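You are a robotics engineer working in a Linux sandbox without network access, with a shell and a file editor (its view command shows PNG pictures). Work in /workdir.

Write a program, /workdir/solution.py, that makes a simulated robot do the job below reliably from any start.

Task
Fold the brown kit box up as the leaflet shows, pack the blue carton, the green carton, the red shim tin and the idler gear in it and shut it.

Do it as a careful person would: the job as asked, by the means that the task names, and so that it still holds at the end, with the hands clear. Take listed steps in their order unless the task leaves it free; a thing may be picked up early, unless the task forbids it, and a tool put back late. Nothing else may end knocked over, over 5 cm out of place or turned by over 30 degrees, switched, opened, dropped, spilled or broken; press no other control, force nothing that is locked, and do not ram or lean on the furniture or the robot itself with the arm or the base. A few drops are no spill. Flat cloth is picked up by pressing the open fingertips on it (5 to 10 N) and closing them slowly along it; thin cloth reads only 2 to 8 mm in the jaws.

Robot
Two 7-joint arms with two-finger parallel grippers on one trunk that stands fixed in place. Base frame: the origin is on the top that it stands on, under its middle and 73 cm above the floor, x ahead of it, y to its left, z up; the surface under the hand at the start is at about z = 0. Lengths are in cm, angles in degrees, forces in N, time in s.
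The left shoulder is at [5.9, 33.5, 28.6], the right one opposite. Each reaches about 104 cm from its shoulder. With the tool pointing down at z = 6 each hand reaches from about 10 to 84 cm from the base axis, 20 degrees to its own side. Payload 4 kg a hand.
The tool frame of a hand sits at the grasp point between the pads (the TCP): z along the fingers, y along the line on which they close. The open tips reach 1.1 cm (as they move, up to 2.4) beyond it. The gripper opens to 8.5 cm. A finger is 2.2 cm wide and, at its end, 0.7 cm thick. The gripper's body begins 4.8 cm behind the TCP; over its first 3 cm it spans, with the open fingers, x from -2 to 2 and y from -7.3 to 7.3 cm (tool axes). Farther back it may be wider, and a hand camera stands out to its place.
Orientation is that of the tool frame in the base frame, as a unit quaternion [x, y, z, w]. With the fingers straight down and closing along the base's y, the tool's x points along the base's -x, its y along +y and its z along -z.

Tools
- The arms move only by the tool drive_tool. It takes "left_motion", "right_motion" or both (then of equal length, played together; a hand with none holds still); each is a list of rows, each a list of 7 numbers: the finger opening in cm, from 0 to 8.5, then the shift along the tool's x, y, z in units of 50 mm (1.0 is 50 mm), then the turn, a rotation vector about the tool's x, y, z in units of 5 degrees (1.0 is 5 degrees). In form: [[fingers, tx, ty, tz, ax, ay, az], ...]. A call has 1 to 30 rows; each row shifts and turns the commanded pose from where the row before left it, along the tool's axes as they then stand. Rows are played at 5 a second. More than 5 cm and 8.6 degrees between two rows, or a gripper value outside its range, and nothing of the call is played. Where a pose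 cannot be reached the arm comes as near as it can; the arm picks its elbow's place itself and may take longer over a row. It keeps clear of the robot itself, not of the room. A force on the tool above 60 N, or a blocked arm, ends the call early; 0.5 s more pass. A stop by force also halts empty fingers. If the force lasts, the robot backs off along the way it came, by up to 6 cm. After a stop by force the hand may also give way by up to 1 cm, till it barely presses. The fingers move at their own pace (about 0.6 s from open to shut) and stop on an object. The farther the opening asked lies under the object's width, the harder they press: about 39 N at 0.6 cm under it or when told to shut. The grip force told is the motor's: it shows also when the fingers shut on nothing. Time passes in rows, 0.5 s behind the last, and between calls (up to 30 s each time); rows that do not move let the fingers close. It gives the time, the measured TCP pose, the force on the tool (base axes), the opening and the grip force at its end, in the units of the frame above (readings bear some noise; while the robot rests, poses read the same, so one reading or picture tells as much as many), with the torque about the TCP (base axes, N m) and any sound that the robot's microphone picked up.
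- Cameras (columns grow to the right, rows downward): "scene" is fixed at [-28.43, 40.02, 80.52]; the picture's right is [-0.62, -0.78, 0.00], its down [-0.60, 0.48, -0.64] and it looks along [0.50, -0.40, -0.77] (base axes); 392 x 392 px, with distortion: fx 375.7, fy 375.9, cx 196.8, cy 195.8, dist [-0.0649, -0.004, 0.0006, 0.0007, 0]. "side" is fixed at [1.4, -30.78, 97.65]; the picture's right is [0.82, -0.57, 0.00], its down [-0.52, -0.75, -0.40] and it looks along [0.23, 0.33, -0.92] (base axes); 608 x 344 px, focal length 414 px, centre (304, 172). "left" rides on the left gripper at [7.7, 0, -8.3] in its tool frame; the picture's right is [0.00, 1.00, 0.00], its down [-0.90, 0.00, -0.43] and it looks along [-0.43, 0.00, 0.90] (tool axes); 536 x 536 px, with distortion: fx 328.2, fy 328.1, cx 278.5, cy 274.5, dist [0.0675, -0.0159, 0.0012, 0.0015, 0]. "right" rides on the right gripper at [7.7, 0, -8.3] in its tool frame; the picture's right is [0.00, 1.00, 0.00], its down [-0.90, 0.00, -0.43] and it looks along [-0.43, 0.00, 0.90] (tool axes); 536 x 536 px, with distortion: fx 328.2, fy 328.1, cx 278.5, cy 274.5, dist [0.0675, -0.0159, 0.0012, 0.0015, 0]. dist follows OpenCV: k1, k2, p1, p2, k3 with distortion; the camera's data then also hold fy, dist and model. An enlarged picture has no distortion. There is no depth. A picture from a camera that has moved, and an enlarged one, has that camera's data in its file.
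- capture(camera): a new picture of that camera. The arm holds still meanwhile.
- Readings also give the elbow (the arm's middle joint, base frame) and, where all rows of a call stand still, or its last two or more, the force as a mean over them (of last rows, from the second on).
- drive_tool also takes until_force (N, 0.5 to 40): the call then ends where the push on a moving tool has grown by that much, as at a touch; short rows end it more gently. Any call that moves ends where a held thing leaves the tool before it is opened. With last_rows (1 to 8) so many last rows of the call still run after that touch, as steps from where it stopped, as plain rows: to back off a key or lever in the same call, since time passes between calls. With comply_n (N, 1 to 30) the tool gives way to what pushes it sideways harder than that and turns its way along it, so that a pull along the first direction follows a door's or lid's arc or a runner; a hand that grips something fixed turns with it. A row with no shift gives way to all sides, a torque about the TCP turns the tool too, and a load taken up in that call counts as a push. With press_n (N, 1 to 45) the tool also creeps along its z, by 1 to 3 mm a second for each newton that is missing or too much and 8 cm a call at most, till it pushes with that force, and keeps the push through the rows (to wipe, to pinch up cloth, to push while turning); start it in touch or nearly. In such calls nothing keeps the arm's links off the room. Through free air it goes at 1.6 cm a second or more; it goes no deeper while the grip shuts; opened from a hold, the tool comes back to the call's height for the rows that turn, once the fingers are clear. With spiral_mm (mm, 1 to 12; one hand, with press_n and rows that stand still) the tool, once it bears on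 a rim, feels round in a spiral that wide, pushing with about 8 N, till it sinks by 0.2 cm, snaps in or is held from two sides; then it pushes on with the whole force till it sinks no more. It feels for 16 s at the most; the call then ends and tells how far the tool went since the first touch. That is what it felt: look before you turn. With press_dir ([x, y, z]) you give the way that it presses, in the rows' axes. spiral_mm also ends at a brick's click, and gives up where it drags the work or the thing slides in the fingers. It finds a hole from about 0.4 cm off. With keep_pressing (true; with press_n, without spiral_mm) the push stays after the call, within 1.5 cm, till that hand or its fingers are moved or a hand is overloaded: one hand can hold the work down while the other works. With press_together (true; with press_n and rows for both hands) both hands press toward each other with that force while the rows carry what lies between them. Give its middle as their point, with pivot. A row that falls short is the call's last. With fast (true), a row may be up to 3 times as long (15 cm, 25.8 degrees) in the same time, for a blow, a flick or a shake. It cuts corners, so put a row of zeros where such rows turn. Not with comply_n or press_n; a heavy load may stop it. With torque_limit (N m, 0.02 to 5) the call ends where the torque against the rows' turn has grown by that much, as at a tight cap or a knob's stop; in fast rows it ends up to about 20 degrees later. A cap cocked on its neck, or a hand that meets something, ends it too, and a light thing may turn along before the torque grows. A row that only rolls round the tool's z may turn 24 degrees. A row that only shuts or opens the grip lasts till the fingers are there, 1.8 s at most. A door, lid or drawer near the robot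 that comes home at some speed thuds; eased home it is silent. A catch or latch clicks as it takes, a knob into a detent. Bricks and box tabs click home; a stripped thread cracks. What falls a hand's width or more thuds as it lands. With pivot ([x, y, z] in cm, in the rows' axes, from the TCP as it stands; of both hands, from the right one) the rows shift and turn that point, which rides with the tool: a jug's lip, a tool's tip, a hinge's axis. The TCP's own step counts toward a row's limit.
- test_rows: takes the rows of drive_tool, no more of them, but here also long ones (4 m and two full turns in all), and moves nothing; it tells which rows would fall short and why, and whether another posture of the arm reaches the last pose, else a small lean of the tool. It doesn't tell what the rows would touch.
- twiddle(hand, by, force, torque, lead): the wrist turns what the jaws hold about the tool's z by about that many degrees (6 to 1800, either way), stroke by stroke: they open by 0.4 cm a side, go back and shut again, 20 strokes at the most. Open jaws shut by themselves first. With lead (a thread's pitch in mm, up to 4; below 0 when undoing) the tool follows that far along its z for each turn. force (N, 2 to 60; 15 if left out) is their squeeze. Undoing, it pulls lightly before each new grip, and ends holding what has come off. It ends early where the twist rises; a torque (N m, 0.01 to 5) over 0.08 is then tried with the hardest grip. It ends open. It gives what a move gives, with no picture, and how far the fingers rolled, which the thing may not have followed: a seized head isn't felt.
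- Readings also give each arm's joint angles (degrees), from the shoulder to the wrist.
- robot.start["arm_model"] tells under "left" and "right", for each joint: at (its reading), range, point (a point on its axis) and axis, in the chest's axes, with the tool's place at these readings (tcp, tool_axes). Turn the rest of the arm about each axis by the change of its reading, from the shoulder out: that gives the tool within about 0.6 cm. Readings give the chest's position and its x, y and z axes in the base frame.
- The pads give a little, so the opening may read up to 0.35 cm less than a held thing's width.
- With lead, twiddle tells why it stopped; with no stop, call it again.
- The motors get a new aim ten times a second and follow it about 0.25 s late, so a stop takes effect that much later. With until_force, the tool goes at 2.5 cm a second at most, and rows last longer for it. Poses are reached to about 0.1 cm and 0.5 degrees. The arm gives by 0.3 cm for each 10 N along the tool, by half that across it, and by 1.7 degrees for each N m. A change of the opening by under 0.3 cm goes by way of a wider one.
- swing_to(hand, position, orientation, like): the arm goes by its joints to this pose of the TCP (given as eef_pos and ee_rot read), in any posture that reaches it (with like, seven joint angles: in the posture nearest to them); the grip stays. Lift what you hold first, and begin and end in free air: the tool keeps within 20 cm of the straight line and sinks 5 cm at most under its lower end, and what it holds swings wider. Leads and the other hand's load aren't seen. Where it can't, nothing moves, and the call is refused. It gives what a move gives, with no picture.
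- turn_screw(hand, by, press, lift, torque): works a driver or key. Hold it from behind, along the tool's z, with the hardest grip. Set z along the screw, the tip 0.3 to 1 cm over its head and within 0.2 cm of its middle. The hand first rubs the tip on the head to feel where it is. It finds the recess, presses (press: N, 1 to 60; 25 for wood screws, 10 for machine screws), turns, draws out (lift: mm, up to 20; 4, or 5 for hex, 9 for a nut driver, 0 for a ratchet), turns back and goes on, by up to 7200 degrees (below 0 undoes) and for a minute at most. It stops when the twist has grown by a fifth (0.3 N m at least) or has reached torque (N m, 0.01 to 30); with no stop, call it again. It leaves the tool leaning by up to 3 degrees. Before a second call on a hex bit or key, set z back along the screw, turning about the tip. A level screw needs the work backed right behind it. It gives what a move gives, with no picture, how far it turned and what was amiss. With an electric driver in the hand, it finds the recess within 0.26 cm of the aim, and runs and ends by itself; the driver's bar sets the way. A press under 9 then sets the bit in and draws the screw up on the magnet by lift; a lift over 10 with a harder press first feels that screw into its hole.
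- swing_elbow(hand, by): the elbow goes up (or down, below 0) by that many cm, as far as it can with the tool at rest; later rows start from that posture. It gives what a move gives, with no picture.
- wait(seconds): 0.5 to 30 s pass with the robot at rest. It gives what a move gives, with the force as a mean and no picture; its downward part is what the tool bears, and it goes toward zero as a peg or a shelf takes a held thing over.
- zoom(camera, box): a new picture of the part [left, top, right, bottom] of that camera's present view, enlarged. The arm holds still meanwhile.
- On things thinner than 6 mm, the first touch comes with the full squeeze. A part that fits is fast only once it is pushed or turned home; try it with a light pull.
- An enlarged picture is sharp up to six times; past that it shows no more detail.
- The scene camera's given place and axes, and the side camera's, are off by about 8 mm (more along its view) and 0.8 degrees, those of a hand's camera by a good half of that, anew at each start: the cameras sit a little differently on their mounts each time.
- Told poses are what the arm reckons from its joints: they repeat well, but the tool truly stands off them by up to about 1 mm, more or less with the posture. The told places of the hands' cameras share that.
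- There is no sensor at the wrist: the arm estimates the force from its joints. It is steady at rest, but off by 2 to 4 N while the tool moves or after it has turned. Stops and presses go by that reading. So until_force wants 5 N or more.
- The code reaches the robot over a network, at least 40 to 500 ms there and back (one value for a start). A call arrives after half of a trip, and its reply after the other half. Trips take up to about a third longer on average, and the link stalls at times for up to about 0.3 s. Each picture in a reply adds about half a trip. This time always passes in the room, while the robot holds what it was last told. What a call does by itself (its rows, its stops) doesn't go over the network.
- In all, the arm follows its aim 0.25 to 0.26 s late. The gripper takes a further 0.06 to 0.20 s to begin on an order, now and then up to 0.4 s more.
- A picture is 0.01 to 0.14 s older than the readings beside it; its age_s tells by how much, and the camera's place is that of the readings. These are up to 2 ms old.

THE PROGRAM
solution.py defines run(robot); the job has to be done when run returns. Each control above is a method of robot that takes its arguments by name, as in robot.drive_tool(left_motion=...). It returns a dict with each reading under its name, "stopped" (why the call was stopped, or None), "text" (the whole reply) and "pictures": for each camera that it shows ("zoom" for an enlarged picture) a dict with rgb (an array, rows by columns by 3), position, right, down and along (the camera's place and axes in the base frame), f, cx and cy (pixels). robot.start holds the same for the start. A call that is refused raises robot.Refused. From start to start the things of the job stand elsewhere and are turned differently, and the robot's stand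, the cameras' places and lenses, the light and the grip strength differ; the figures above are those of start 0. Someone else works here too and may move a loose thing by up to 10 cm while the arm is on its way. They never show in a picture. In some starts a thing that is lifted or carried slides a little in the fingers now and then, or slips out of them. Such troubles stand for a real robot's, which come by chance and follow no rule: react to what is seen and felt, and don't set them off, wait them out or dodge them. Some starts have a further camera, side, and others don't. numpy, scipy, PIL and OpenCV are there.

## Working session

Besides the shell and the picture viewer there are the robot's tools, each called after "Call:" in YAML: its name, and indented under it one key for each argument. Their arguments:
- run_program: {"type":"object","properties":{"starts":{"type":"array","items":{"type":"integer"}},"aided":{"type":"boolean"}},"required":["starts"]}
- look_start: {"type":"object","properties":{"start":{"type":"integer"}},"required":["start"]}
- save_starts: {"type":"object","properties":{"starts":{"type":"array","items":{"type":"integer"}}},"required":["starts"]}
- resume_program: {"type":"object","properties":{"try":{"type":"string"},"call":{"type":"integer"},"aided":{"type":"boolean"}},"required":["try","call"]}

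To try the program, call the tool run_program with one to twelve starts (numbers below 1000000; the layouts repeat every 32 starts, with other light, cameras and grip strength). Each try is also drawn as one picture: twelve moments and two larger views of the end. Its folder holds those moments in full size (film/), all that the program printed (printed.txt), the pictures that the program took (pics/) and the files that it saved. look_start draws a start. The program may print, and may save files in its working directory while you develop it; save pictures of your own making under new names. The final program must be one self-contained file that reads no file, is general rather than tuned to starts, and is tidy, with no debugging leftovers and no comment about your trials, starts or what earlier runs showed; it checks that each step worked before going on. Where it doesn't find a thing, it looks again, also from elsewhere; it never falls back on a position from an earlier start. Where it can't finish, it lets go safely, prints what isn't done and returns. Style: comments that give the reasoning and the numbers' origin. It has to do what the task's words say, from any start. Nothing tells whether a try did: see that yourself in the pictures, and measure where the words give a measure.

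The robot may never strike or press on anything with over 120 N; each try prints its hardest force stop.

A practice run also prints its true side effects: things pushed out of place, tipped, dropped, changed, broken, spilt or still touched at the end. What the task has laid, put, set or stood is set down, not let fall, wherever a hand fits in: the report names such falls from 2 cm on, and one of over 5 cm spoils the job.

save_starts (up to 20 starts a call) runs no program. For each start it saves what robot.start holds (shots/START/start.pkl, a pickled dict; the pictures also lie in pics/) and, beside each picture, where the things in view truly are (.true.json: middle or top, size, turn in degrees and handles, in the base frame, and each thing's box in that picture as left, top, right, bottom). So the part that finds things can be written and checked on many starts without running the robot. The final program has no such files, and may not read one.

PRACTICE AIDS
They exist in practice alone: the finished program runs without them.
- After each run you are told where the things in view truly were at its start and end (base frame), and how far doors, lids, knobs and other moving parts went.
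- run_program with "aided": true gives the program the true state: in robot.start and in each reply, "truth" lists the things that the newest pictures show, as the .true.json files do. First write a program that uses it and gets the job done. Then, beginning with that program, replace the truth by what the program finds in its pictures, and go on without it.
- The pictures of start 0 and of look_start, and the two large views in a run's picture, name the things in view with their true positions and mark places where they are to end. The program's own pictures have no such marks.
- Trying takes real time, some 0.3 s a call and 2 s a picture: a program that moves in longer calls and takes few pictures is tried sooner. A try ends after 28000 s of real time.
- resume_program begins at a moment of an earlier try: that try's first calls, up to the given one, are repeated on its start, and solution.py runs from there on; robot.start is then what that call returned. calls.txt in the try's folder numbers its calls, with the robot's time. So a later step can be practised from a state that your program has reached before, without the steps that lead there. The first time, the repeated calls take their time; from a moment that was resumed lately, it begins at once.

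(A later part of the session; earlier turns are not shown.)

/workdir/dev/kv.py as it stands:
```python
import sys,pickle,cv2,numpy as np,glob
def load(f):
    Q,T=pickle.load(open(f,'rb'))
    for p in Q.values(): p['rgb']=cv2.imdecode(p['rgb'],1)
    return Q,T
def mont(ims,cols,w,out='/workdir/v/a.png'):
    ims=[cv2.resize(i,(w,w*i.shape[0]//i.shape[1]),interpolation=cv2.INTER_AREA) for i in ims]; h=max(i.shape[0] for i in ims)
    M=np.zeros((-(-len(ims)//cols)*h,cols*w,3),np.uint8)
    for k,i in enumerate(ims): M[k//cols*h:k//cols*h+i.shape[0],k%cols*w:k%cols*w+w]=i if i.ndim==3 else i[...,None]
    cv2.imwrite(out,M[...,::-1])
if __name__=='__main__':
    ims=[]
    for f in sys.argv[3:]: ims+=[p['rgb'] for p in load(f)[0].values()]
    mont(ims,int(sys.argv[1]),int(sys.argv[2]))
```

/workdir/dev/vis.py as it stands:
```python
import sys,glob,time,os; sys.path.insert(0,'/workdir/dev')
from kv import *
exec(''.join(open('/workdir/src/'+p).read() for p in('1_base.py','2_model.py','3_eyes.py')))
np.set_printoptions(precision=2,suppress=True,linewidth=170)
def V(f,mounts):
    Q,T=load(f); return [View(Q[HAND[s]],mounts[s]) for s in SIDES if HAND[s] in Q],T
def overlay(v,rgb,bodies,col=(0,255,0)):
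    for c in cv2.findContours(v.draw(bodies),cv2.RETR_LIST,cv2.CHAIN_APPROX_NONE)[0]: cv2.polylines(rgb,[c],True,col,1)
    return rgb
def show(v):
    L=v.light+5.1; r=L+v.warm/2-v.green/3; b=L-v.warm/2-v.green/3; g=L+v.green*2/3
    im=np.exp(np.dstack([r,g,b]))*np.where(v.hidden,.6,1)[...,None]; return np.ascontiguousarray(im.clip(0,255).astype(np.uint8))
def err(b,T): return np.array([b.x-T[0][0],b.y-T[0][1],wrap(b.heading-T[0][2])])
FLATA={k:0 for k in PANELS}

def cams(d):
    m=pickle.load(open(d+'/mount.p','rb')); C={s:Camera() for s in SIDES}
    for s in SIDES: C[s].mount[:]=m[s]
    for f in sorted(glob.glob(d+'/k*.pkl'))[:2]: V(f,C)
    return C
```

Call:
run_program:
  starts: [50,51,52,53,54,55,56,58]
  aided: true

```text
start 50: the program ran to its end; ended at 602 s after 270 calls; force stops 1, the hardest at 60 N; side effects: none; picture: runs/070_start50/film.png
truly, at the start (base frame, cm): brown kit box middle [18.1, 2.9, 0.2], turned 103.0 degrees; blue carton middle [26.0, -28.5, 1.0], turned -41.0 degrees; brown kit box inside top [18.0, 2.9, 0.3], turned 103.0 degrees; green carton middle [18.4, -20.0, 0.9], turned -146.0 degrees; red shim tin middle [19.7, 28.6, 0.9], turned 144.0 degrees; idler gear middle [34.7, 26.6, 0.9], turned 112.0 degrees; brown kit box left front ear middle [29.7, -6.0, 0.2], turned to -0.0 degrees (shut 90.0, open 0.0); brown kit box right front ear middle [24.7, 16.0, 0.2], turned to -0.0 degrees (shut 90.0, open 0.0); brown kit box inner wall middle [31.8, 6.0, 0.2], turned to 0.0 degrees (shut 90.0, open 0.0); brown kit box wall top middle [29.4, 5.5, 0.2], turned to -0.0 degrees (shut 90.0, open 0.0); brown kit box left side middle [20.7, -8.1, 0.2], turned to 0.0 degrees (shut 90.0, open 0.0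); brown kit box front wall middle [27.0, 4.9, 0.2], turned to -0.0 degrees (shut 90.0, open 0.0); brown kit box right side middle [15.6, 13.9, 0.2], turned to 0.0 degrees (shut 90.0, open 0.0); brown kit box left back ear middle [11.9, -10.1, 0.2], turned to 0.0 degrees (shut 90.0, open 0.0)
truly, at the end (base frame, cm): brown kit box middle [31.0, -1.0, 0.2], turned 109.0 degrees; blue carton middle [34.4, -3.9, 1.3], turned -71.0 degrees; brown kit box inside top [30.8, -1.1, 0.3], turned 109.0 degrees; green carton middle [26.8, 1.3, 1.2], turned -70.0 degrees; red shim tin middle [29.2, -5.6, 1.2], turned 173.0 degrees; idler gear middle [32.6, 3.3, 1.2], turned 142.0 degrees; brown kit box left lid wing middle [33.4, -9.3, 2.7], turned to 94.6 degrees (shut 90.0, open 0.0); brown kit box right front ear middle [35.0, 7.2, 2.3], turned to 89.5 degrees (shut 90.0, open 0.0); brown kit box left side middle [34.0, -9.7, 2.3], turned to 89.3 degrees (shut 90.0, open 0.0); brown kit box wall top middle [37.2, 1.2, 4.5], turned to 82.5 degrees (shut 90.0, open 0.0); brown kit box left front ear middle [39.3, -4.9, 2.3], turned to 89.5 degrees (shut 90.0, open 0.0); brown kit box front wall middle [37.5, 1.3, 2.3], turned to 89.4 degrees (shut 90.0, open 0.0); brown kit box inner wall middle [36.8, 1.0, 2.4], turned to 96.4 degrees (shut 90.0, open 0.0); brown kit box right lid wing middle [27.7, 6.9, 2.7], turned to 93.9 degrees (shut 90.0, open 0.0); brown kit box lid flap middle [36.4, 0.9, 2.5], turned to 85.7 degrees (shut 90.0, open 0.0); brown kit box right side middle [27.9, 7.6, 2.3], turned to 89.3 degrees (shut 90.0, open 0.0)
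truly, parts that move: brown kit box left front ear turns from 90 (shut) to 0 (open) degrees: -0 at the start, -68.6 to 162.7 on the way, 89.5 at the end; brown kit box right front ear turns from 90 (shut) to 0 (open) degrees: -0 at the start, -70.2 to 160 on the way, 89.5 at the end; brown kit box inner wall turns from 90 (shut) to 0 (open) degrees: 0 at the start, 0 to 109.9 on the way, 96.4 at the end; brown kit box wall top turns from 90 (shut) to 0 (open) degrees: -0 at the start, -0 to 97.1 on the way, 82.5 at the end; brown kit box left side turns from 90 (shut) to 0 (open) degrees: 0 at the start, 0 to 157.7 on the way, 89.3 at the end; brown kit box front wall turns from 90 (shut) to 0 (open) degrees: -0 at the start, -0 to 90.6 on the way, 89.4 at the end; brown kit box right side turns from 90 (shut) to 0 (open) degrees: 0 at the start, 0 to 158.2 on the way, 89.3 at the end; brown kit box left back ear turns from 90 (shut) to 0 (open) degrees: 0 at the start, -68.6 to 165.3 on the way, 89.3 at the end

start 51: the program ran to its end; ended at 507 s after 275 calls; force stops 0; side effects: none; picture: runs/070_start51/film.png
truly, at the start (base frame, cm): brown kit box middle [20.6, -1.6, 0.2], turned 58.0 degrees; blue carton middle [34.4, -22.8, 1.0], turned -80.0 degrees; brown kit box inside top [20.4, -1.5, 0.3], turned 58.0 degrees; green carton middle [9.2, -23.5, 0.9], turned -107.0 degrees; red shim tin middle [22.4, 35.3, 0.9], turned 36.0 degrees; idler gear middle [21.1, 22.9, 0.9], turned -113.0 degrees; brown kit box inner wall middle [32.5, -9.0, 0.2], turned to 0.0 degrees (shut 90.0, open 0.0); brown kit box wall top middle [30.4, -7.7, 0.2], turned to -0.0 degrees (shut 90.0, open 0.0); brown kit box front wall middle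 [28.3, -6.4, 0.2], turned to -0.0 degrees (shut 90.0, open 0.0); brown kit box left front ear middle [22.5, -16.1, 0.2], turned to -0.0 degrees (shut 90.0, open 0.0); brown kit box right front ear middle [34.4, 3.1, 0.2], turned to -0.0 degrees (shut 90.0, open 0.0); brown kit box right side middle [26.5, 8.0, 0.2], turned to 0.0 degrees (shut 90.0, open 0.0); brown kit box right back ear middle [18.9, 12.8, 0.2], turned to 0.0 degrees (shut 90.0, open 0.0); brown kit box left side middle [14.6, -11.2, 0.2], turned to 0.0 degrees (shut 90.0, open 0.0)
truly, at the end (base frame, cm): brown kit box middle [30.9, -1.2, 0.2], turned 109.0 degrees; blue carton middle [32.3, 3.3, 1.3], turned -71.0 degrees; brown kit box inside top [30.7, -1.3, 0.3], turned 109.0 degrees; green carton middle [28.9, -5.6, 1.2], turned -161.0 degrees; red shim tin middle [26.6, 1.4, 1.2], turned 54.0 degrees; idler gear middle [34.8, -3.5, 1.2], turned -74.0 degrees; brown kit box left lid wing middle [33.3, -9.5, 2.7], turned to 93.9 degrees (shut 90.0, open 0.0); brown kit box left side middle [33.9, -9.9, 2.3], turned to 89.3 degrees (shut 90.0, open 0.0); brown kit box right front ear middle [35.0, 7.0, 2.3], turned to 89.5 degrees (shut 90.0, open 0.0); brown kit box wall top middle [37.1, 0.9, 4.5], turned to 82.0 degrees (shut 90.0, open 0.0); brown kit box left front ear middle [39.3, -5.2, 2.3], turned to 89.5 degrees (shut 90.0, open 0.0); brown kit box front wall middle [37.4, 1.0, 2.3], turned to 89.4 degrees (shut 90.0, open 0.0); brown kit box right lid wing middle [27.6, 6.7, 2.7], turned to 94.3 degrees (shut 90.0, open 0.0); brown kit box right side middle [27.9, 7.4, 2.3], turned to 89.6 degrees (shut 90.0, open 0.0); brown kit box inner wall middle [36.8, 0.8, 2.4], turned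 to 97.0 degrees (shut 90.0, open 0.0); brown kit box lid flap middle [36.4, 0.7, 2.4], turned to 85.4 degrees (shut 90.0, open 0.0)
truly, parts that move: brown kit box inner wall turns from 90 (shut) to 0 (open) degrees: 0 at the start, 0 to 112.8 on the way, 97 at the end; brown kit box wall top turns from 90 (shut) to 0 (open) degrees: -0 at the start, -0 to 97.7 on the way, 82 at the end; brown kit box front wall turns from 90 (shut) to 0 (open) degrees: -0 at the start, -0.1 to 90.7 on the way, 89.4 at the end; brown kit box left front ear turns from 90 (shut) to 0 (open) degrees: -0 at the start, -70.3 to 158.7 on the way, 89.5 at the end; brown kit box right front ear turns from 90 (shut) to 0 (open) degrees: -0 at the start, -68 to 161.3 on the way, 89.5 at the end; brown kit box right side turns from 90 (shut) to 0 (open) degrees: 0 at the start, -0.1 to 157.6 on the way, 89.6 at the end; brown kit box right back ear turns from 90 (shut) to 0 (open) degrees: 0 at the start, -67.9 to 166.9 on the way, 89.3 at the end; brown kit box left side turns from 90 (shut) to 0 (open) degrees: 0 at the start, 0 to 158.2 on the way, 89.3 at the end

start 52: the program ran to its end; ended at 551 s after 289 calls; force stops 0; side effects: none; picture: runs/070_start52/film.png
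truly, at the start (base frame, cm): brown kit box middle [21.6, 5.4, 0.2], turned 118.0 degrees; blue carton middle [6.3, -17.8, 1.0], turned 63.0 degrees; brown kit box inside top [21.4, 5.4, 0.3], turned 118.0 degrees; green carton middle [18.0, -27.7, 0.9], turned -80.0 degrees; red shim tin middle [21.4, 23.1, 0.9], turned 88.0 degrees; idler gear middle [36.5, 32.3, 0.9], turned -84.0 degrees; brown kit box left front ear middle [35.1, -0.2, 0.2], turned to -0.0 degrees (shut 90.0, open 0.0); brown kit box left side middle [26.9, -4.5, 0.2], turned to 0.0 degrees (shut 90.0, open 0.0); brown kit box inner wall middle [33.9, 12.0, 0.2], turned to 0.0 degrees (shut 90.0, open 0.0); brown kit box right front ear middle [24.5, 19.8, 0.2], turned to -0.0 degrees (shut 90.0, open 0.0); brown kit box wall top middle [31.8, 10.9, 0.2], turned to -0.0 degrees (shut 90.0, open 0.0); brown kit box front wall middle [29.6, 9.7, 0.2], turned to -0.0 degrees (shut 90.0, open 0.0); brown kit box left back ear middle [18.9, -8.8, 0.2], turned to 0.0 degrees (shut 90.0, open 0.0); brown kit box right side middle [16.3, 15.4, 0.2], turned to 0.0 degrees (shut 90.0, open 0.0)
truly, at the end (base frame, cm): brown kit box middle [31.0, -1.3, 0.2], turned 110.0 degrees; blue carton middle [34.7, -3.9, 1.3], turned 20.0 degrees; brown kit box inside top [30.9, -1.3, 0.3], turned 110.0 degrees; green carton middle [29.2, -5.9, 1.2], turned -70.0 degrees; red shim tin middle [26.8, 1.2, 1.2], turned 129.0 degrees; idler gear middle [32.5, 3.3, 1.2], turned -64.0 degrees; brown kit box left lid wing middle [33.6, -9.6, 2.7], turned to 91.8 degrees (shut 90.0, open 0.0); brown kit box right front ear middle [35.0, 7.0, 2.3], turned to 89.5 degrees (shut 90.0, open 0.0); brown kit box left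 side middle [34.2, -9.9, 2.3], turned to 89.3 degrees (shut 90.0, open 0.0); brown kit box wall top middle [37.2, 1.0, 4.5], turned to 82.4 degrees (shut 90.0, open 0.0); brown kit box left front ear middle [39.5, -5.1, 2.3], turned to 89.5 degrees (shut 90.0, open 0.0); brown kit box front wall middle [37.6, 1.1, 2.3], turned to 89.4 degrees (shut 90.0, open 0.0); brown kit box inner wall middle [36.9, 0.9, 2.4], turned to 96.5 degrees (shut 90.0, open 0.0); brown kit box lid flap middle [36.5, 0.7, 2.4], turned to 85.4 degrees (shut 90.0, open 0.0); brown kit box right lid wing middle [27.6, 6.6, 2.7], turned to 94.1 degrees (shut 90.0, open 0.0); brown kit box right side middle [27.9, 7.3, 2.3], turned to 89.3 degrees (shut 90.0, open 0.0)
truly, parts that move: brown kit box left front ear turns from 90 (shut) to 0 (open) degrees: -0 at the start, -70.1 to 159.6 on the way, 89.5 at the end; brown kit box left side turns from 90 (shut) to 0 (open) degrees: 0 at the start, -0.1 to 158.2 on the way, 89.3 at the end; brown kit box inner wall turns from 90 (shut) to 0 (open) degrees: 0 at the start, 0 to 109.1 on the way, 96.5 at the end; brown kit box right front ear turns from 90 (shut) to 0 (open) degrees: -0 at the start, -69.7 to 160.7 on the way, 89.5 at the end; brown kit box wall top turns from 90 (shut) to 0 (open) degrees: -0 at the start, -0 to 97.2 on the way, 82.4 at the end; brown kit box front wall turns from 90 (shut) to 0 (open) degrees: -0 at the start, -0.1 to 90.6 on the way, 89.4 at the end; brown kit box left back ear turns from 90 (shut) to 0 (open) degrees: 0 at the start, -70.1 to 162.7 on the way, 89.6 at the end; brown kit box right side turns from 90 (shut) to 0 (open) degrees: 0 at the start, 0 to 158.1 on the way, 89.3 at the end

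start 53: the program ran to its end; ended at 566 s after 267 calls; force stops 0; side effects: none; picture: runs/070_start53/film.png
truly, at the start (base frame, cm): brown kit box middle [18.8, -0.8, 0.2], turned 73.0 degrees; blue carton middle [31.5, -21.3, 1.0], turned -91.0 degrees; brown kit box inside top [18.6, -0.7, 0.3], turned 73.0 degrees; green carton middle [26.8, -28.9, 0.9], turned -34.0 degrees; red shim tin middle [29.7, 21.4, 0.9], turned -155.0 degrees; idler gear middle [22.7, 30.9, 0.9], turned 160.0 degrees; brown kit box right front ear middle [31.0, 7.2, 0.2], turned to -0.0 degrees (shut 90.0, open 0.0); brown kit box inner wall middle [32.2, -4.9, 0.2], turned to 0.0 degrees (shut 90.0, open 0.0); brown kit box left front ear middle [24.3, -14.3, 0.2], turned to -0.0 degrees (shut 90.0, open 0.0); brown kit box wall top middle [29.8, -4.2, 0.2], turned to -0.0 degrees (shut 90.0, open 0.0); brown kit box right side middle [22.2, 10.0, 0.2], turned to 0.0 degrees (shut 90.0, open 0.0); brown kit box front wall middle [27.5, -3.5, 0.2], turned to -0.0 degrees (shut 90.0, open 0.0); brown kit box left side middle [15.4, -11.6, 0.2], turned to 0.0 degrees (shut 90.0, open 0.0); brown kit box right back ear middle [13.5, 12.7, 0.2], turned to 0.0 degrees (shut 90.0, open 0.0)
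truly, at the end (base frame, cm): brown kit box middle [31.0, -1.2, 0.2], turned 109.0 degrees; blue carton middle [32.2, 3.3, 1.3], turned -71.0 degrees; brown kit box inside top [30.9, -1.2, 0.3], turned 109.0 degrees; green carton middle [26.8, 1.3, 1.2], turned 19.0 degrees; red shim tin middle [34.6, -3.8, 1.2], turned -126.0 degrees; idler gear middle [29.4, -5.6, 1.2], turned 179.0 degrees; brown kit box right front ear middle [35.1, 7.1, 2.3], turned to 89.5 degrees (shut 90.0, open 0.0); brown kit box left lid wing middle [33.4, -9.4, 2.6], turned to 95.2 degrees (shut 90.0, open 0.0); brown kit box left side middle [34.1, -9.8, 2.3], turned to 89.5 degrees (shut 90.0, open 0.0); brown kit box wall top middle [37.3, 1.0, 4.5], turned to 85.3 degrees (shut 90.0, open 0.0); brown kit box left front ear middle [39.4, -5.1, 2.3], turned to 89.5 degrees (shut 90.0, open 0.0); brown kit box front wall middle [37.6, 1.1, 2.3], turned to 89.3 degrees (shut 90.0, open 0.0); brown kit box inner wall middle [36.9, 0.9, 2.4], turned to 93.7 degrees (shut 90.0, open 0.0); brown kit box right side middle [28.0, 7.5, 2.3], turned to 89.5 degrees (shut 90.0, open 0.0); brown kit box right lid wing middle [27.7, 6.7, 2.6], turned to 95.4 degrees (shut 90.0, open 0.0); brown kit box lid flap middle [36.5, 0.7, 2.3], turned to 84.8 degrees (shut 90.0, open 0.0)
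truly, parts that move: brown kit box right front ear turns from 90 (shut) to 0 (open) degrees: -0 at the start, -69.5 to 161.4 on the way, 89.5 at the end; brown kit box inner wall turns from 90 (shut) to 0 (open) degrees: 0 at the start, 0 to 107.5 on the way, 93.7 at the end; brown kit box left front ear turns from 90 (shut) to 0 (open) degrees: -0 at the start, -69.5 to 160.6 on the way, 89.5 at the end; brown kit box wall top turns from 90 (shut) to 0 (open) degrees: -0 at the start, -0 to 97.6 on the way, 85.3 at the end; brown kit box right side turns from 90 (shut) to 0 (open) degrees: 0 at the start, 0 to 158 on the way, 89.5 at the end; brown kit box front wall turns from 90 (shut) to 0 (open) degrees: -0 at the start, -0 to 90.7 on the way, 89.3 at the end; brown kit box left side turns from 90 (shut) to 0 (open) degrees: 0 at the start, 0 to 158 on the way, 89.5 at the end; brown kit box right back ear turns from 90 (shut) to 0 (open) degrees: 0 at the start, -69.5 to 162.5 on the way, 89.5 at the end

start 54: the program ran to its end; ended at 504 s after 261 calls; force stops 0; side effects: none; picture: runs/070_start54/film.png
truly, at the start (base frame, cm): brown kit box middle [23.6, 2.4, 0.2], turned 96.0 degrees; blue carton middle [32.7, -19.1, 1.0], turned -15.0 degrees; brown kit box inside top [23.4, 2.4, 0.3], turned 96.0 degrees; green carton middle [20.2, -21.1, 0.9], turned -126.0 degrees; red shim tin middle [31.5, 25.6, 0.9], turned 62.0 degrees; idler gear middle [12.4, 25.2, 0.9], turned 132.0 degrees; brown kit box left front ear middle [33.9, -8.0, 0.2], turned to -0.0 degrees (shut 90.0, open 0.0); brown kit box inner wall middle [37.5, 3.8, 0.2], turned to 0.0 degrees (shut 90.0, open 0.0); brown kit box right front ear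 middle [31.7, 14.5, 0.2], turned to -0.0 degrees (shut 90.0, open 0.0); brown kit box wall top middle [35.1, 3.5, 0.2], turned to -0.0 degrees (shut 90.0, open 0.0); brown kit box front wall middle [32.6, 3.3, 0.2], turned to -0.0 degrees (shut 90.0, open 0.0); brown kit box left side middle [24.7, -8.9, 0.2], turned to 0.0 degrees (shut 90.0, open 0.0); brown kit box right side middle [22.5, 13.7, 0.2], turned to 0.0 degrees (shut 90.0, open 0.0); brown kit box left back ear middle [15.7, -9.7, 0.2], turned to 0.0 degrees (shut 90.0, open 0.0); brown kit box back wall middle [14.5, 1.5, 0.2], turned to -0.0 degrees (shut 90.0, open 0.0)
truly, at the end (base frame, cm): brown kit box middle [31.0, -1.1, 0.2], turned 109.0 degrees; blue carton middle [32.2, 3.2, 1.3], turned 19.0 degrees; brown kit box inside top [30.8, -1.2, 0.3], turned 109.0 degrees; green carton middle [26.6, 1.3, 1.2], turned -161.0 degrees; red shim tin middle [34.8, -3.9, 1.2], turned 91.0 degrees; idler gear middle [29.2, -5.7, 1.2], turned -169.0 degrees; brown kit box left lid wing middle [33.3, -9.4, 2.8], turned to 95.8 degrees (shut 90.0, open 0.0); brown kit box right front ear middle [35.1, 7.1, 2.3], turned to 89.5 degrees (shut 90.0, open 0.0); brown kit box left side middle [33.9, -9.8, 2.3], turned to 89.2 degrees (shut 90.0, open 0.0); brown kit box wall top middle [37.2, 1.0, 4.5], turned to 83.5 degrees (shut 90.0, open 0.0); brown kit box left front ear middle [39.3, -5.1, 2.3], turned to 89.5 degrees (shut 90.0, open 0.0); brown kit box right lid wing middle [27.8, 6.8, 2.8], turned to 95.2 degrees (shut 90.0, open 0.0); brown kit box front wall middle [37.6, 1.1, 2.3], turned to 89.3 degrees (shut 90.0, open 0.0); brown kit box lid flap middle [36.5, 0.7, 2.6], turned to 85.9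 degrees (shut 90.0, open 0.0); brown kit box inner wall middle [36.9, 0.9, 2.4], turned to 95.5 degrees (shut 90.0, open 0.0); brown kit box right side middle [28.0, 7.6, 2.3], turned to 89.2 degrees (shut 90.0, open 0.0)
truly, parts that move: brown kit box left front ear turns from 90 (shut) to 0 (open) degrees: -0 at the start, -66.1 to 160.8 on the way, 89.5 at the end; brown kit box inner wall turns from 90 (shut) to 0 (open) degrees: 0 at the start, 0 to 109.4 on the way, 95.5 at the end; brown kit box right front ear turns from 90 (shut) to 0 (open) degrees: -0 at the start, -67 to 159.1 on the way, 89.5 at the end; brown kit box wall top turns from 90 (shut) to 0 (open) degrees: -0 at the start, -0 to 96.7 on the way, 83.5 at the end; brown kit box front wall turns from 90 (shut) to 0 (open) degrees: -0 at the start, -0 to 90.7 on the way, 89.3 at the end; brown kit box left side turns from 90 (shut) to 0 (open) degrees: 0 at the start, 0 to 157 on the way, 89.2 at the end; brown kit box right side turns from 90 (shut) to 0 (open) degrees: 0 at the start, 0 to 157.3 on the way, 89.2 at the end; brown kit box left back ear turns from 90 (shut) to 0 (open) degrees: 0 at the start, -66 to 162.8 on the way, 89.5 at the end

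start 55: the program ran to its end; ended at 565 s after 325 calls; force stops 0; side effects: none; picture: runs/070_start55/film.png
truly, at the start (base frame, cm): brown kit box middle [17.9, 0.1, 0.2], turned 113.0 degrees; blue carton middle [27.2, -29.9, 1.0], turned 62.0 degrees; brown kit box inside top [17.8, 0.0, 0.3], turned 113.0 degrees; green carton middle [14.6, -29.2, 0.9], turned 101.0 degrees; red shim tin middle [26.8, 23.3, 0.9], turned 110.0 degrees; idler gear middle [10.4, 22.8, 0.9], turned 31.0 degrees; brown kit box inner wall middle [30.8, 5.7, 0.2], turned to 0.0 degrees (shut 90.0, open 0.0); brown kit box left front ear middle [30.9, -6.6, 0.2], turned to -0.0 degrees (shut 90.0, open 0.0); brown kit box wall top middle [28.5, 4.7, 0.2], turned to -0.0 degrees (shut 90.0, open 0.0); brown kit box right front ear middle [21.9, 14.2, 0.2], turned to -0.0 degrees (shut 90.0, open 0.0); brown kit box front wall middle [26.3, 3.7, 0.2], turned to -0.0 degrees (shut 90.0, open 0.0); brown kit box left side middle [22.4, -10.3, 0.2], turned to 0.0 degrees (shut 90.0, open 0.0); brown kit box left back ear middle [14.2, -13.8, 0.2], turned to 0.0 degrees (shut 90.0, open 0.0)
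truly, at the end (base frame, cm): brown kit box middle [30.5, 0.0, 0.2], turned 90.0 degrees; blue carton middle [33.1, -4.2, 1.3], turned 92.0 degrees; brown kit box inside top [30.3, 0.0, 0.3], turned 90.0 degrees; green carton middle [28.3, -4.2, 1.2], turned 91.0 degrees; red shim tin middle [26.8, 23.3, 0.9], turned 110.0 degrees; idler gear middle [27.3, 3.6, 1.2], turned 61.0 degrees; brown kit box left front ear middle [37.1, -6.5, 2.3], turned to 89.5 degrees (shut 90.0, open 0.0); brown kit box right front ear middle [37.1, 6.4, 2.3], turned to 89.5 degrees (shut 90.0, open 0.0); brown kit box left side middle [30.5, -9.2, 2.3], turned to 90.0 degrees (shut 90.0, open 0.0); brown kit box right side middle [30.5, 9.1, 2.3], turned to 90.1 degrees (shut 90.0, open 0.0); brown kit box wall top middle [37.1, 0.0, 4.5], turned to 87.6 degrees (shut 90.0, open 0.0); brown kit box inner wall middle [36.7, 0.0, 2.4], turned to 91.5 degrees (shut 90.0, open 0.0); brown kit box front wall middle [37.4, 0.0, 2.3], turned to 89.3 degrees (shut 90.0, open 0.0); brown kit box left back ear middle [23.9, -6.8, 2.3], turned to 89.0 degrees (shut 90.0, open 0.0); brown kit box left lid wing middle [16.3, -8.6, 8.5], turned to 96.0 degrees (shut 90.0, open 0.0); brown kit box right lid wing middle [16.3, 8.6, 8.5], turned to 92.9 degrees (shut 90.0, open 0.0)
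truly, parts that move: brown kit box inner wall turns from 90 (shut) to 0 (open) degrees: 0 at the start, 0 to 109 on the way, 91.5 at the end; brown kit box left front ear turns from 90 (shut) to 0 (open) degrees: -0 at the start, -70.6 to 161.3 on the way, 89.5 at the end; brown kit box wall top turns from 90 (shut) to 0 (open) degrees: -0 at the start, -0 to 97.6 on the way, 87.6 at the end; brown kit box right front ear turns from 90 (shut) to 0 (open) degrees: -0 at the start, -71.2 to 160 on the way, 89.5 at the end; brown kit box front wall turns from 90 (shut) to 0 (open) degrees: -0 at the start, -0 to 90.7 on the way, 89.3 at the end; brown kit box left side turns from 90 (shut) to 0 (open) degrees: 0 at the start, -0.1 to 158.3 on the way, 90 at the end; brown kit box left back ear turns from 90 (shut) to 0 (open) degrees: 0 at the start, -70.6 to 164.3 on the way, 89 at the end; brown kit box right side turns from 90 (shut) to 0 (open) degrees: 0 at the start, 0 to 158.5 on the way, 90.1 at the end

start 56: the program ran to its end; ended at 624 s after 336 calls; force stops 0; side effects: none; picture: runs/070_start56/film.png
truly, at the start (base frame, cm): brown kit box middle [19.6, 4.0, 0.2], turned 122.0 degrees; blue carton middle [31.1, -20.8, 1.0], turned 138.0 degrees; brown kit box inside top [19.4, 3.9, 0.3], turned 122.0 degrees; green carton middle [13.0, -24.7, 0.9], turned -179.0 degrees; red shim tin middle [35.0, 23.1, 0.9], turned -24.0 degrees; idler gear middle [30.7, 31.6, 0.9], turned -172.0 degrees; brown kit box left front ear middle [33.4, -0.7, 0.2], turned to -0.0 degrees (shut 90.0, open 0.0); brown kit box left side middle [25.5, -5.6, 0.2], turned to 0.0 degrees (shut 90.0, open 0.0); brown kit box inner wall middle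 [31.5, 11.4, 0.2], turned to 0.0 degrees (shut 90.0, open 0.0); brown kit box wall top middle [29.4, 10.1, 0.2], turned to -0.0 degrees (shut 90.0, open 0.0); brown kit box front wall middle [27.3, 8.8, 0.2], turned to -0.0 degrees (shut 90.0, open 0.0); brown kit box left back ear middle [17.8, -10.3, 0.2], turned to 0.0 degrees (shut 90.0, open 0.0); brown kit box right front ear middle [21.6, 18.5, 0.2], turned to -0.0 degrees (shut 90.0, open 0.0)
truly, at the end (base frame, cm): brown kit box middle [30.4, -0.1, 0.2], turned 90.0 degrees; blue carton middle [32.9, -3.7, 1.3], turned 89.0 degrees; brown kit box inside top [30.2, -0.1, 0.3], turned 90.0 degrees; green carton middle [27.3, -3.9, 1.2], turned -180.0 degrees; red shim tin middle [35.0, 23.1, 0.9], turned -24.0 degrees; idler gear middle [27.2, 3.6, 1.2], turned -172.0 degrees; brown kit box right front ear middle [36.9, 6.4, 2.4], turned to 89.5 degrees (shut 90.0, open 0.0); brown kit box left front ear middle [37.0, -6.6, 2.4], turned to 89.5 degrees (shut 90.0, open 0.0); brown kit box right side middle [30.3, 9.0, 2.3], turned to 88.8 degrees (shut 90.0, open 0.0); brown kit box left side middle [30.4, -9.3, 2.3], turned to 88.8 degrees (shut 90.0, open 0.0); brown kit box wall top middle [37.0, -0.1, 4.5], turned to 83.5 degrees (shut 90.0, open 0.0); brown kit box inner wall middle [36.6, -0.1, 2.4], turned to 95.5 degrees (shut 90.0, open 0.0); brown kit box front wall middle [37.3, -0.1, 2.3], turned to 89.3 degrees (shut 90.0, open 0.0); brown kit box right back ear middle [23.7, 6.6, 2.3], turned to 89.5 degrees (shut 90.0, open 0.0); brown kit box left back ear middle [23.8, -6.9, 2.3], turned to 88.8 degrees (shut 90.0, open 0.0); brown kit box left lid wing middle [16.0, -8.8, 8.3], turned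 to 94.7 degrees (shut 90.0, open 0.0)
truly, parts that move: brown kit box left front ear turns from 90 (shut) to 0 (open) degrees: -0 at the start, -70.4 to 159.5 on the way, 89.5 at the end; brown kit box left side turns from 90 (shut) to 0 (open) degrees: 0 at the start, 0 to 158.3 on the way, 88.8 at the end; brown kit box inner wall turns from 90 (shut) to 0 (open) degrees: 0 at the start, 0 to 111.1 on the way, 95.5 at the end; brown kit box wall top turns from 90 (shut) to 0 (open) degrees: -0 at the start, -0.1 to 97.8 on the way, 83.5 at the end; brown kit box front wall turns from 90 (shut) to 0 (open) degrees: -0 at the start, -0 to 90.7 on the way, 89.3 at the end; brown kit box left back ear turns from 90 (shut) to 0 (open) degrees: 0 at the start, -70.4 to 163.1 on the way, 88.8 at the end; brown kit box right front ear turns from 90 (shut) to 0 (open) degrees: -0 at the start, -68.7 to 162.2 on the way, 89.5 at the end; brown kit box right side turns from 90 (shut) to 0 (open) degrees: 0 at the start, 0 to 157.7 on the way, 88.8 at the end

start 58: the program ran to its end; ended at 731 s after 347 calls; force stops 0; side effects: none; picture: runs/070_start58/film.png
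truly, at the start (base frame, cm): brown kit box middle [23.6, 1.4, 0.2], turned 84.0 degrees; blue carton middle [28.5, -28.8, 1.0], turned -161.0 degrees; brown kit box inside top [23.4, 1.4, 0.3], turned 84.0 degrees; green carton middle [25.1, -18.1, 0.9], turned -145.0 degrees; red shim tin middle [20.0, 34.2, 0.9], turned 7.0 degrees; idler gear middle [28.6, 20.2, 0.9], turned 145.0 degrees; brown kit box left front ear middle [31.7, -10.8, 0.2], turned to -0.0 degrees (shut 90.0, open 0.0); brown kit box inner wall middle [37.5, 0.0, 0.2], turned to 0.0 degrees (shut 90.0, open 0.0); brown kit box wall top middle [35.1, 0.2, 0.2], turned to -0.0 degrees (shut 90.0, open 0.0); brown kit box front wall middle [32.6, 0.5, 0.2], turned to -0.0 degrees (shut 90.0, open 0.0); brown kit box left side middle [22.4, -9.8, 0.2], turned to 0.0 degrees (shut 90.0, open 0.0); brown kit box right front ear middle [34.0, 11.7, 0.2], turned to -0.0 degrees (shut 90.0, open 0.0); brown kit box left back ear middle [13.5, -8.9, 0.2], turned to 0.0 degrees (shut 90.0, open 0.0)
truly, at the end (base frame, cm): brown kit box middle [33.2, -0.5, 0.2], turned 114.0 degrees; blue carton middle [29.4, 1.8, 1.3], turned -155.0 degrees; brown kit box inside top [33.0, -0.6, 0.3], turned 114.0 degrees; green carton middle [37.0, -2.9, 1.2], turned -66.0 degrees; red shim tin middle [32.8, -4.9, 1.2], turned 30.0 degrees; idler gear middle [35.3, 4.2, 1.2], turned 180.0 degrees; brown kit box left lid wing middle [36.3, -8.5, 3.4], turned to 95.7 degrees (shut 90.0, open 0.0); brown kit box wall top middle [39.2, 2.2, 4.5], turned to 87.0 degrees (shut 90.0, open 0.0); brown kit box right front ear middle [36.5, 8.1, 2.3], turned to 89.5 degrees (shut 90.0, open 0.0); brown kit box left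 side middle [36.9, -8.9, 2.3], turned to 89.2 degrees (shut 90.0, open 0.0); brown kit box lid flap middle [38.4, 1.8, 3.8], turned to 89.4 degrees (shut 90.0, open 0.0); brown kit box right lid wing middle [29.3, 7.2, 3.4], turned to 93.2 degrees (shut 90.0, open 0.0); brown kit box front wall middle [39.5, 2.3, 2.3], turned to 89.3 degrees (shut 90.0, open 0.0); brown kit box inner wall middle [38.8, 2.0, 2.4], turned to 92.1 degrees (shut 90.0, open 0.0); brown kit box left front ear middle [41.8, -3.7, 2.3], turned to 89.5 degrees (shut 90.0, open 0.0); brown kit box lid middle [32.5, -0.9, 5.0], turned to 88.7 degrees (shut 90.0, open 0.0)
truly, parts that move: brown kit box left front ear turns from 90 (shut) to 0 (open) degrees: -0 at the start, -68.8 to 159.2 on the way, 89.5 at the end; brown kit box inner wall turns from 90 (shut) to 0 (open) degrees: 0 at the start, 0 to 107.6 on the way, 92.1 at the end; brown kit box wall top turns from 90 (shut) to 0 (open) degrees: -0 at the start, -0 to 97.8 on the way, 87 at the end; brown kit box front wall turns from 90 (shut) to 0 (open) degrees: -0 at the start, -0 to 90.6 on the way, 89.3 at the end; brown kit box left side turns from 90 (shut) to 0 (open) degrees: 0 at the start, 0 to 157.8 on the way, 89.2 at the end; brown kit box right front ear turns from 90 (shut) to 0 (open) degrees: -0 at the start, -69.9 to 159.3 on the way, 89.5 at the end; brown kit box left back ear turns from 90 (shut) to 0 (open) degrees: 0 at the start, -68.8 to 163.6 on the way, 89.3 at the end; brown kit box right side turns from 90 (shut) to 0 (open) degrees: 0 at the start, 0 to 158.1 on the way, 89.2 at the end
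```

```bash
cd /workdir && ./lgs 070 150 24
```

```text
04:05:38
== 070_start50 1c 1d
   STOP 237 stopped in row 10 (left hand): the force on the tool passed its limit at 60 N (the reading
Trouble while trying to move the box: stopped in row 10 (left hand): the force on the tool passed its limit at 60 N (the readings are from after the s
#270 t602 shut_lid q1.00 [31,-1,19] back=87 lid=94 flap=86 s+=89
== 070_start51 1c 2d
#275 t507 shut_lid q1.00 [30.9,-1.2,19] back=87 lid=94 flap=85 be-=90
== 070_start52 1c 2d
#289 t551 shut_lid q1.00 [31,-1.3,20] back=87 lid=94 flap=85 be+=90 w+=94
== 070_start53 1c 2d
   LOWQ  q0.46 [19.1,-0.9,-16] []
#267 t566 shut_lid q1.00 [31,-1.2,19] back=87 lid=95 flap=85
== 070_start54 1c 1d
#261 t504 shut_lid q1.00 [31,-1.1,19] back=87 lid=94 flap=86
== 070_start55 0c 1d
   LOWQ  q0.65 [17.9,0.2,381.7] []
#211 t400 transfer b e0.3 e3.0[2.6,-3.7] q0.92 [b[2.6,-3.8]] [30.5,0,0] 
   STOP 222 stopped in row 12 (right hand): touch
   STOP 224 stopped in row 14 (right hand): touch
#233 t432 transfer b e3.0[2.6,-3.7] e3.1[2.6,-3.7] q0.91 [30.5,0,0] 
   STOP 244 stopped in row 13 (right hand): touch
   STOP 246 stopped in row 13 (right hand): touch
#255 t464 transfer b e3.0[2.6,-3.7] e2.9[2.6,-3.9] q0.92 [30.5,0,0] 
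   STOP 266 stopped in row 13 (right hand): touch
   STOP 268 stopped in row 13 (right hand): touch
#277 t497 transfer b e3.0[2.6,-3.9] e3.0[2.6,-3.9] q0.91 [30.5,0,0] 
   STOP 288 stopped in row 12 (right hand): touch
   STOP 290 stopped in row 13 (right hand): touch
#299 t529 transfer b e2.9[2.6,-4] e2.9[2.6,-4.1] q0.91 [30.5,0,0] 
   STOP 310 stopped in row 13 (right hand): touch
   STOP 312 stopped in row 14 (right hand): touch
#321 t561 transfer b e2.9[2.6,-4.1] e3.0[2.6,-4.2] q0.91 [30.5,0,0] 
Stopped: could not pack the blue carton. Not done: packing the parts, shutting the lid.
== 070_start56 1c 2d
   LOWQ  q0.50 ERR[-0.7,-0.1,-0.5] [18.9,3.9,31.5] []
#222 t452 transfer b e0.1 e3.0[2.5,-3.7] q0.91 [b[2.5,-3.6]] [30.4,-0.2,0] 
   STOP 233 stopped in row 7 (right hand): touch
#244 t486 transfer b e3.0[2.5,-3.7] e3.0[2.4,-3.7] q0.90 [30.4,-0.1,0] 
   STOP 255 stopped in row 7 (right hand): touch
#266 t519 transfer b e3.1[2.4,-3.7] e3.0[2.4,-3.7] q0.90 [30.4,-0.2,0] 
   STOP 277 stopped in row 7 (right hand): touch
#288 t553 transfer b e3.0[2.4,-3.7] e3.1[2.4,-3.7] q0.91 [30.4,-0.2,0] 
   STOP 299 stopped in row 7 (right hand): touch
#310 t586 transfer b e3.0[2.4,-3.7] e3.0[2.4,-3.6] q0.91 [30.4,-0.2,0] 
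   STOP 321 stopped in row 7 (right hand): touch
#332 t620 transfer b e3.0[2.4,-3.6] e3.1[2.5,-3.6] q0.91 [30.4,-0.1,0] 
Stopped: could not pack the blue carton. Not done: packing the parts, shutting the lid.
== 070_start58 1c 1d
   LOWQ  q0.66 ERR[0.3,0.5,0.4] [23.9,1.9,354.4] []
   STOP 283 stopped in row 7 (left hand): touch
#289 t613 shut_lid q1.00 [31.4,-1.4,20] back=87 lid=89 flap=89
   STOP 297 stopped in row 7 (left hand): touch
#302 t640 shut_lid q1.00 [31.8,-1.2,21] 
   STOP 310 stopped in row 7 (left hand): touch
#315 t668 shut_lid q1.00 [32.3,-1,22] 
   STOP 323 stopped in row 7 (left hand): touch
#330 t699 shut_lid q1.00 [32.7,-0.8,23] 
   STOP 338 stopped in row 8 (left hand): touch
#343 t726 shut_lid q1.00 [33.2,-0.5,24] 
Stopped: could not shut the lid. Not done: shutting the lid.
```

```bash
cd /workdir && tail -22 runs/070_start58/log.txt | cut -c1-170; echo; tail -12 runs/070_start50/log.txt | cut -c1-250; grep -E "^#23[4-9]|^#24[0-9]" runs/070_start50/v.txt; ls runs/070_start55/k*pin_blue* runs/070_start56/k*pin_blue* | head -30; cat dev/vpin.py
```

```text
#144 t338 fold_wing [32.1,-0.2,0] back=80 lid=9 w+=94
#156 t368 fold_wing [32,-0.2,0] w-=97
#171 t400 fold_flap q0.96 [30.5,-1.7,20] lid=0 flap=45
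#181 t416 carry q0.86 [30.5,-0.1,0] back=39
#201 t452 transfer r e0.1 e0.1[-2.9,-3.7] q0.85 [r[-3,-3.7]] [30.5,-0.1,0] 
#222 t489 transfer b e0.1 e0.1[-3.3,3.8] q0.86 [b[-3.4,3.8]] [30.5,-0.1,0] 
#242 t524 transfer g e0.1 e0.1[2.7,-3.7] q0.86 [g[2.6,-3.7]] [30.5,-0.1,0] 
#263 t559 transfer i e0.3 e0.3[2.9,3.6] q0.86 [i[2.8,3.6]] [30.5,-0.1,0] 
#273 t576 carry q0.92 [b[-2.3,3.7]] [r[-2,-3.9]] [30.8,-1.7,19] top=87 inner=92
   STOP 283 stopped in row 7 (left hand): touch
#289 t613 shut_lid q1.00 [31.4,-1.4,20] back=87 lid=89 flap=89
   STOP 297 stopped in row 7 (left hand): touch
#302 t640 shut_lid q1.00 [31.8,-1.2,21] 
   STOP 310 stopped in row 7 (left hand): touch
#315 t668 shut_lid q1.00 [32.3,-1,22] 
   STOP 323 stopped in row 7 (left hand): touch
#330 t699 shut_lid q1.00 [32.7,-0.8,23] 
   STOP 338 stopped in row 8 (left hand): touch
#343 t726 shut_lid q1.00 [33.2,-0.5,24] 
Stopped: could not shut the lid. Not done: shutting the lid.
#347 t730 end [33.2,-0.5,24] 
wall 1066

#174 t420 transfer r e0.2 e0.2[-2.9,-3.7] q0.83 [r[-3,-3.8]] [30.6,0.1,0] 
#194 t458 transfer g e0.1 e0.3[-3,3.7] q0.84 [g[-3.1,3.6]] [30.6,0.1,0] 
#215 t497 transfer b e0.2 e0.3[2.4,-3.7] q0.84 [b[2.3,-3.8]] [30.6,0.1,0] 
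#236 t534 transfer i e0.3 e0.2[3.1,3.6] q0.84 [i[3,3.5]] [30.6,0.1,0] 
   STOP 237 stopped in row 10 (left hand): the force on the tool passed its limit at 60 N (the reading
Trouble while trying to move the box: stopped in row 10 (left hand): the force on the tool passed its limit at 60 N (the readings are from after the stop); the commanded pose is now the measured one
#245 t548 carry q0.82 [30.6,0.1,0] 
#254 t563 carry q0.84 [g[-3.1,3.7]] [r[-3.1,-3.6]] [30.5,-1.4,20] 
#270 t602 shut_lid q1.00 [31,-1,19] back=87 lid=94 flap=86 s+=89
The box is folded, packed and shut.
#270 t602 end [31,-1,19] 
wall 889
#237 carry l[6.4,-0.2,2.1]F[0,1,-1]g3.4 [0.1,0.1,-0.2] 
#246 carry l[6.6,-0,1.3]F[0,-0,0]g3.4 [0.1,0.1,-0.2] 
#247 carry l[6.6,-0,1.3]F[1,1,1]g0.92 [-0,0.1,-0.2] back=40
#248 carry l[6.2,0.7,1.4]F[-1,-1,-1]g0.96 [-0.1,-1.4,19.8] 
#249 carry l[6.2,0.7,1.3]F[-1,-0,0]g3.04 [-0,-1.4,19.8] 
runs/070_start55/k037_pin_blue.pkl
runs/070_start55/k038_pin_blue.pkl
runs/070_start55/k041_pin_blue.pkl
runs/070_start55/k042_pin_blue.pkl
runs/070_start55/k045_pin_blue.pkl
runs/070_start55/k046_pin_blue.pkl
runs/070_start55/k049_pin_blue.pkl
runs/070_start55/k050_pin_blue.pkl
runs/070_start55/k053_pin_blue.pkl
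runs/070_start55/k054_pin_blue.pkl
runs/070_start55/k057_pin_blue.pkl
runs/070_start55/k058_pin_blue.pkl
runs/070_start56/k039_pin_blue.pkl
runs/070_start56/k040_pin_blue.pkl
runs/070_start56/k043_pin_blue.pkl
runs/070_start56/k044_pin_blue.pkl
runs/070_start56/k047_pin_blue.pkl
runs/070_start56/k048_pin_blue.pkl
runs/070_start56/k051_pin_blue.pkl
runs/070_start56/k052_pin_blue.pkl
runs/070_start56/k055_pin_blue.pkl
runs/070_start56/k056_pin_blue.pkl
runs/070_start56/k059_pin_blue.pkl
runs/070_start56/k060_pin_blue.pkl
"""errors of pin views; montage of the bad ones"""
exec(open('/workdir/dev/vis.py').read())
from collections import defaultdict
R=defaultdict(list); ims=[]; _f=fit_part; last={}
def fit_part(view,name,near,colour,*a):
    r=_f(view,name,near,colour,*a); last.setdefault(name,[]).append((r,colour)); return r
for d in sorted(glob.glob(sys.argv[1])):
    m=cams(d)
    for f in sorted(glob.glob(d+'/k*pin*.pkl')):
        (v,),T=V(f,m); n=[n for n in PARTS if n.startswith(f.split('_')[-1][:-4])][0]
        if not T: continue
        p=Frame(*T[2][n]); inb=p.distance(Frame(*T[0]))<8
        v.position[2]-=.3*inb; last.clear(); F=spot_parts(v); e=F[n][1].distance(p) if n in F else 9
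        R[n,bool(inb)].append((e,F[n][0] if n in F else 0))
        if e>float(os.environ.get('E',.55)):
            im=show(v); u=v.project((p.x,p.y,1))[0][0]; q=0
            if n in last:
                (q,g),c=max(last[n],key=lambda r:r[0][0]); overlay(v,im,[part_body(n,g)])
                for c in cv2.findContours(np.uint8(c),cv2.RETR_LIST,cv2.CHAIN_APPROX_NONE)[0]: cv2.polylines(im,[c],True,(255,0,0),1)
            im=cv2.getRectSubPix(im,(220,220),tuple(map(float,u.clip(0,535)))); cv2.putText(im,f'{d[-3:]} {n[0]} e{e:.1f} q{q:.2f}',(2,12),0,.45,(255,255,0)); ims.append(im)
for k,r in sorted(R.items()): r=np.array(r); ok=r[:,0]<9; print(k,len(r),'miss',(~ok).sum(),'mean',r[ok].mean(0),'max e',r[ok,0].max().round(2),'min q',r[ok,1].min().round(2))
if ims: mont(ims[:18],6,220)
```

```bash
cd /workdir && cat dev/vis.py && python3 dev/vpin.py 'runs/070*'
```

```text
import sys,glob,time,os; sys.path.insert(0,'/workdir/dev')
from kv import *
exec(''.join(open('/workdir/src/'+p).read() for p in('1_base.py','2_model.py','3_eyes.py')))
np.set_printoptions(precision=2,suppress=True,linewidth=170)
def V(f,mounts):
    Q,T=load(f); return [View(Q[HAND[s]],mounts[s]) for s in SIDES if HAND[s] in Q],T
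def overlay(v,rgb,bodies,col=(0,255,0)):
    for c in cv2.findContours(v.draw(bodies),cv2.RETR_LIST,cv2.CHAIN_APPROX_NONE)[0]: cv2.polylines(rgb,[c],True,col,1)
    return rgb
def show(v):
    L=v.light+5.1; r=L+v.warm/2-v.green/3; b=L-v.warm/2-v.green/3; g=L+v.green*2/3
    im=np.exp(np.dstack([r,g,b]))*np.where(v.hidden,.6,1)[...,None]; return np.ascontiguousarray(im.clip(0,255).astype(np.uint8))
def err(b,T): return np.array([b.x-T[0][0],b.y-T[0][1],wrap(b.heading-T[0][2])])
FLATA={k:0 for k in PANELS}

def cams(d):
    m=pickle.load(open(d+'/mount.p','rb')); C={s:Camera() for s in SIDES}
    for s in SIDES: C[s].mount[:]=m[s]
    for f in sorted(glob.glob(d+'/k*.pkl'))[:2]: V(f,C)
    return C
('blue carton', False) 10 miss 0 mean [0.16 0.86] max e 0.27 min q 0.74
('blue carton', True) 28 miss 0 mean [2.39 0.8 ] max e 3.08 min q 0.72
('green carton', False) 10 miss 0 mean [0.1  0.95] max e 0.19 min q 0.91
('green carton', True) 8 miss 0 mean [0.13 0.79] max e 0.28 min q 0.62
('idler gear', False) 8 miss 0 mean [0.23 0.92] max e 0.39 min q 0.91
('idler gear', True) 8 miss 0 mean [0.31 0.91] max e 0.63 min q 0.87
('red shim tin', False) 6 miss 0 mean [0.13 0.96] max e 0.16 min q 0.95
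('red shim tin', True) 6 miss 0 mean [0.14 0.96] max e 0.26 min q 0.95
```

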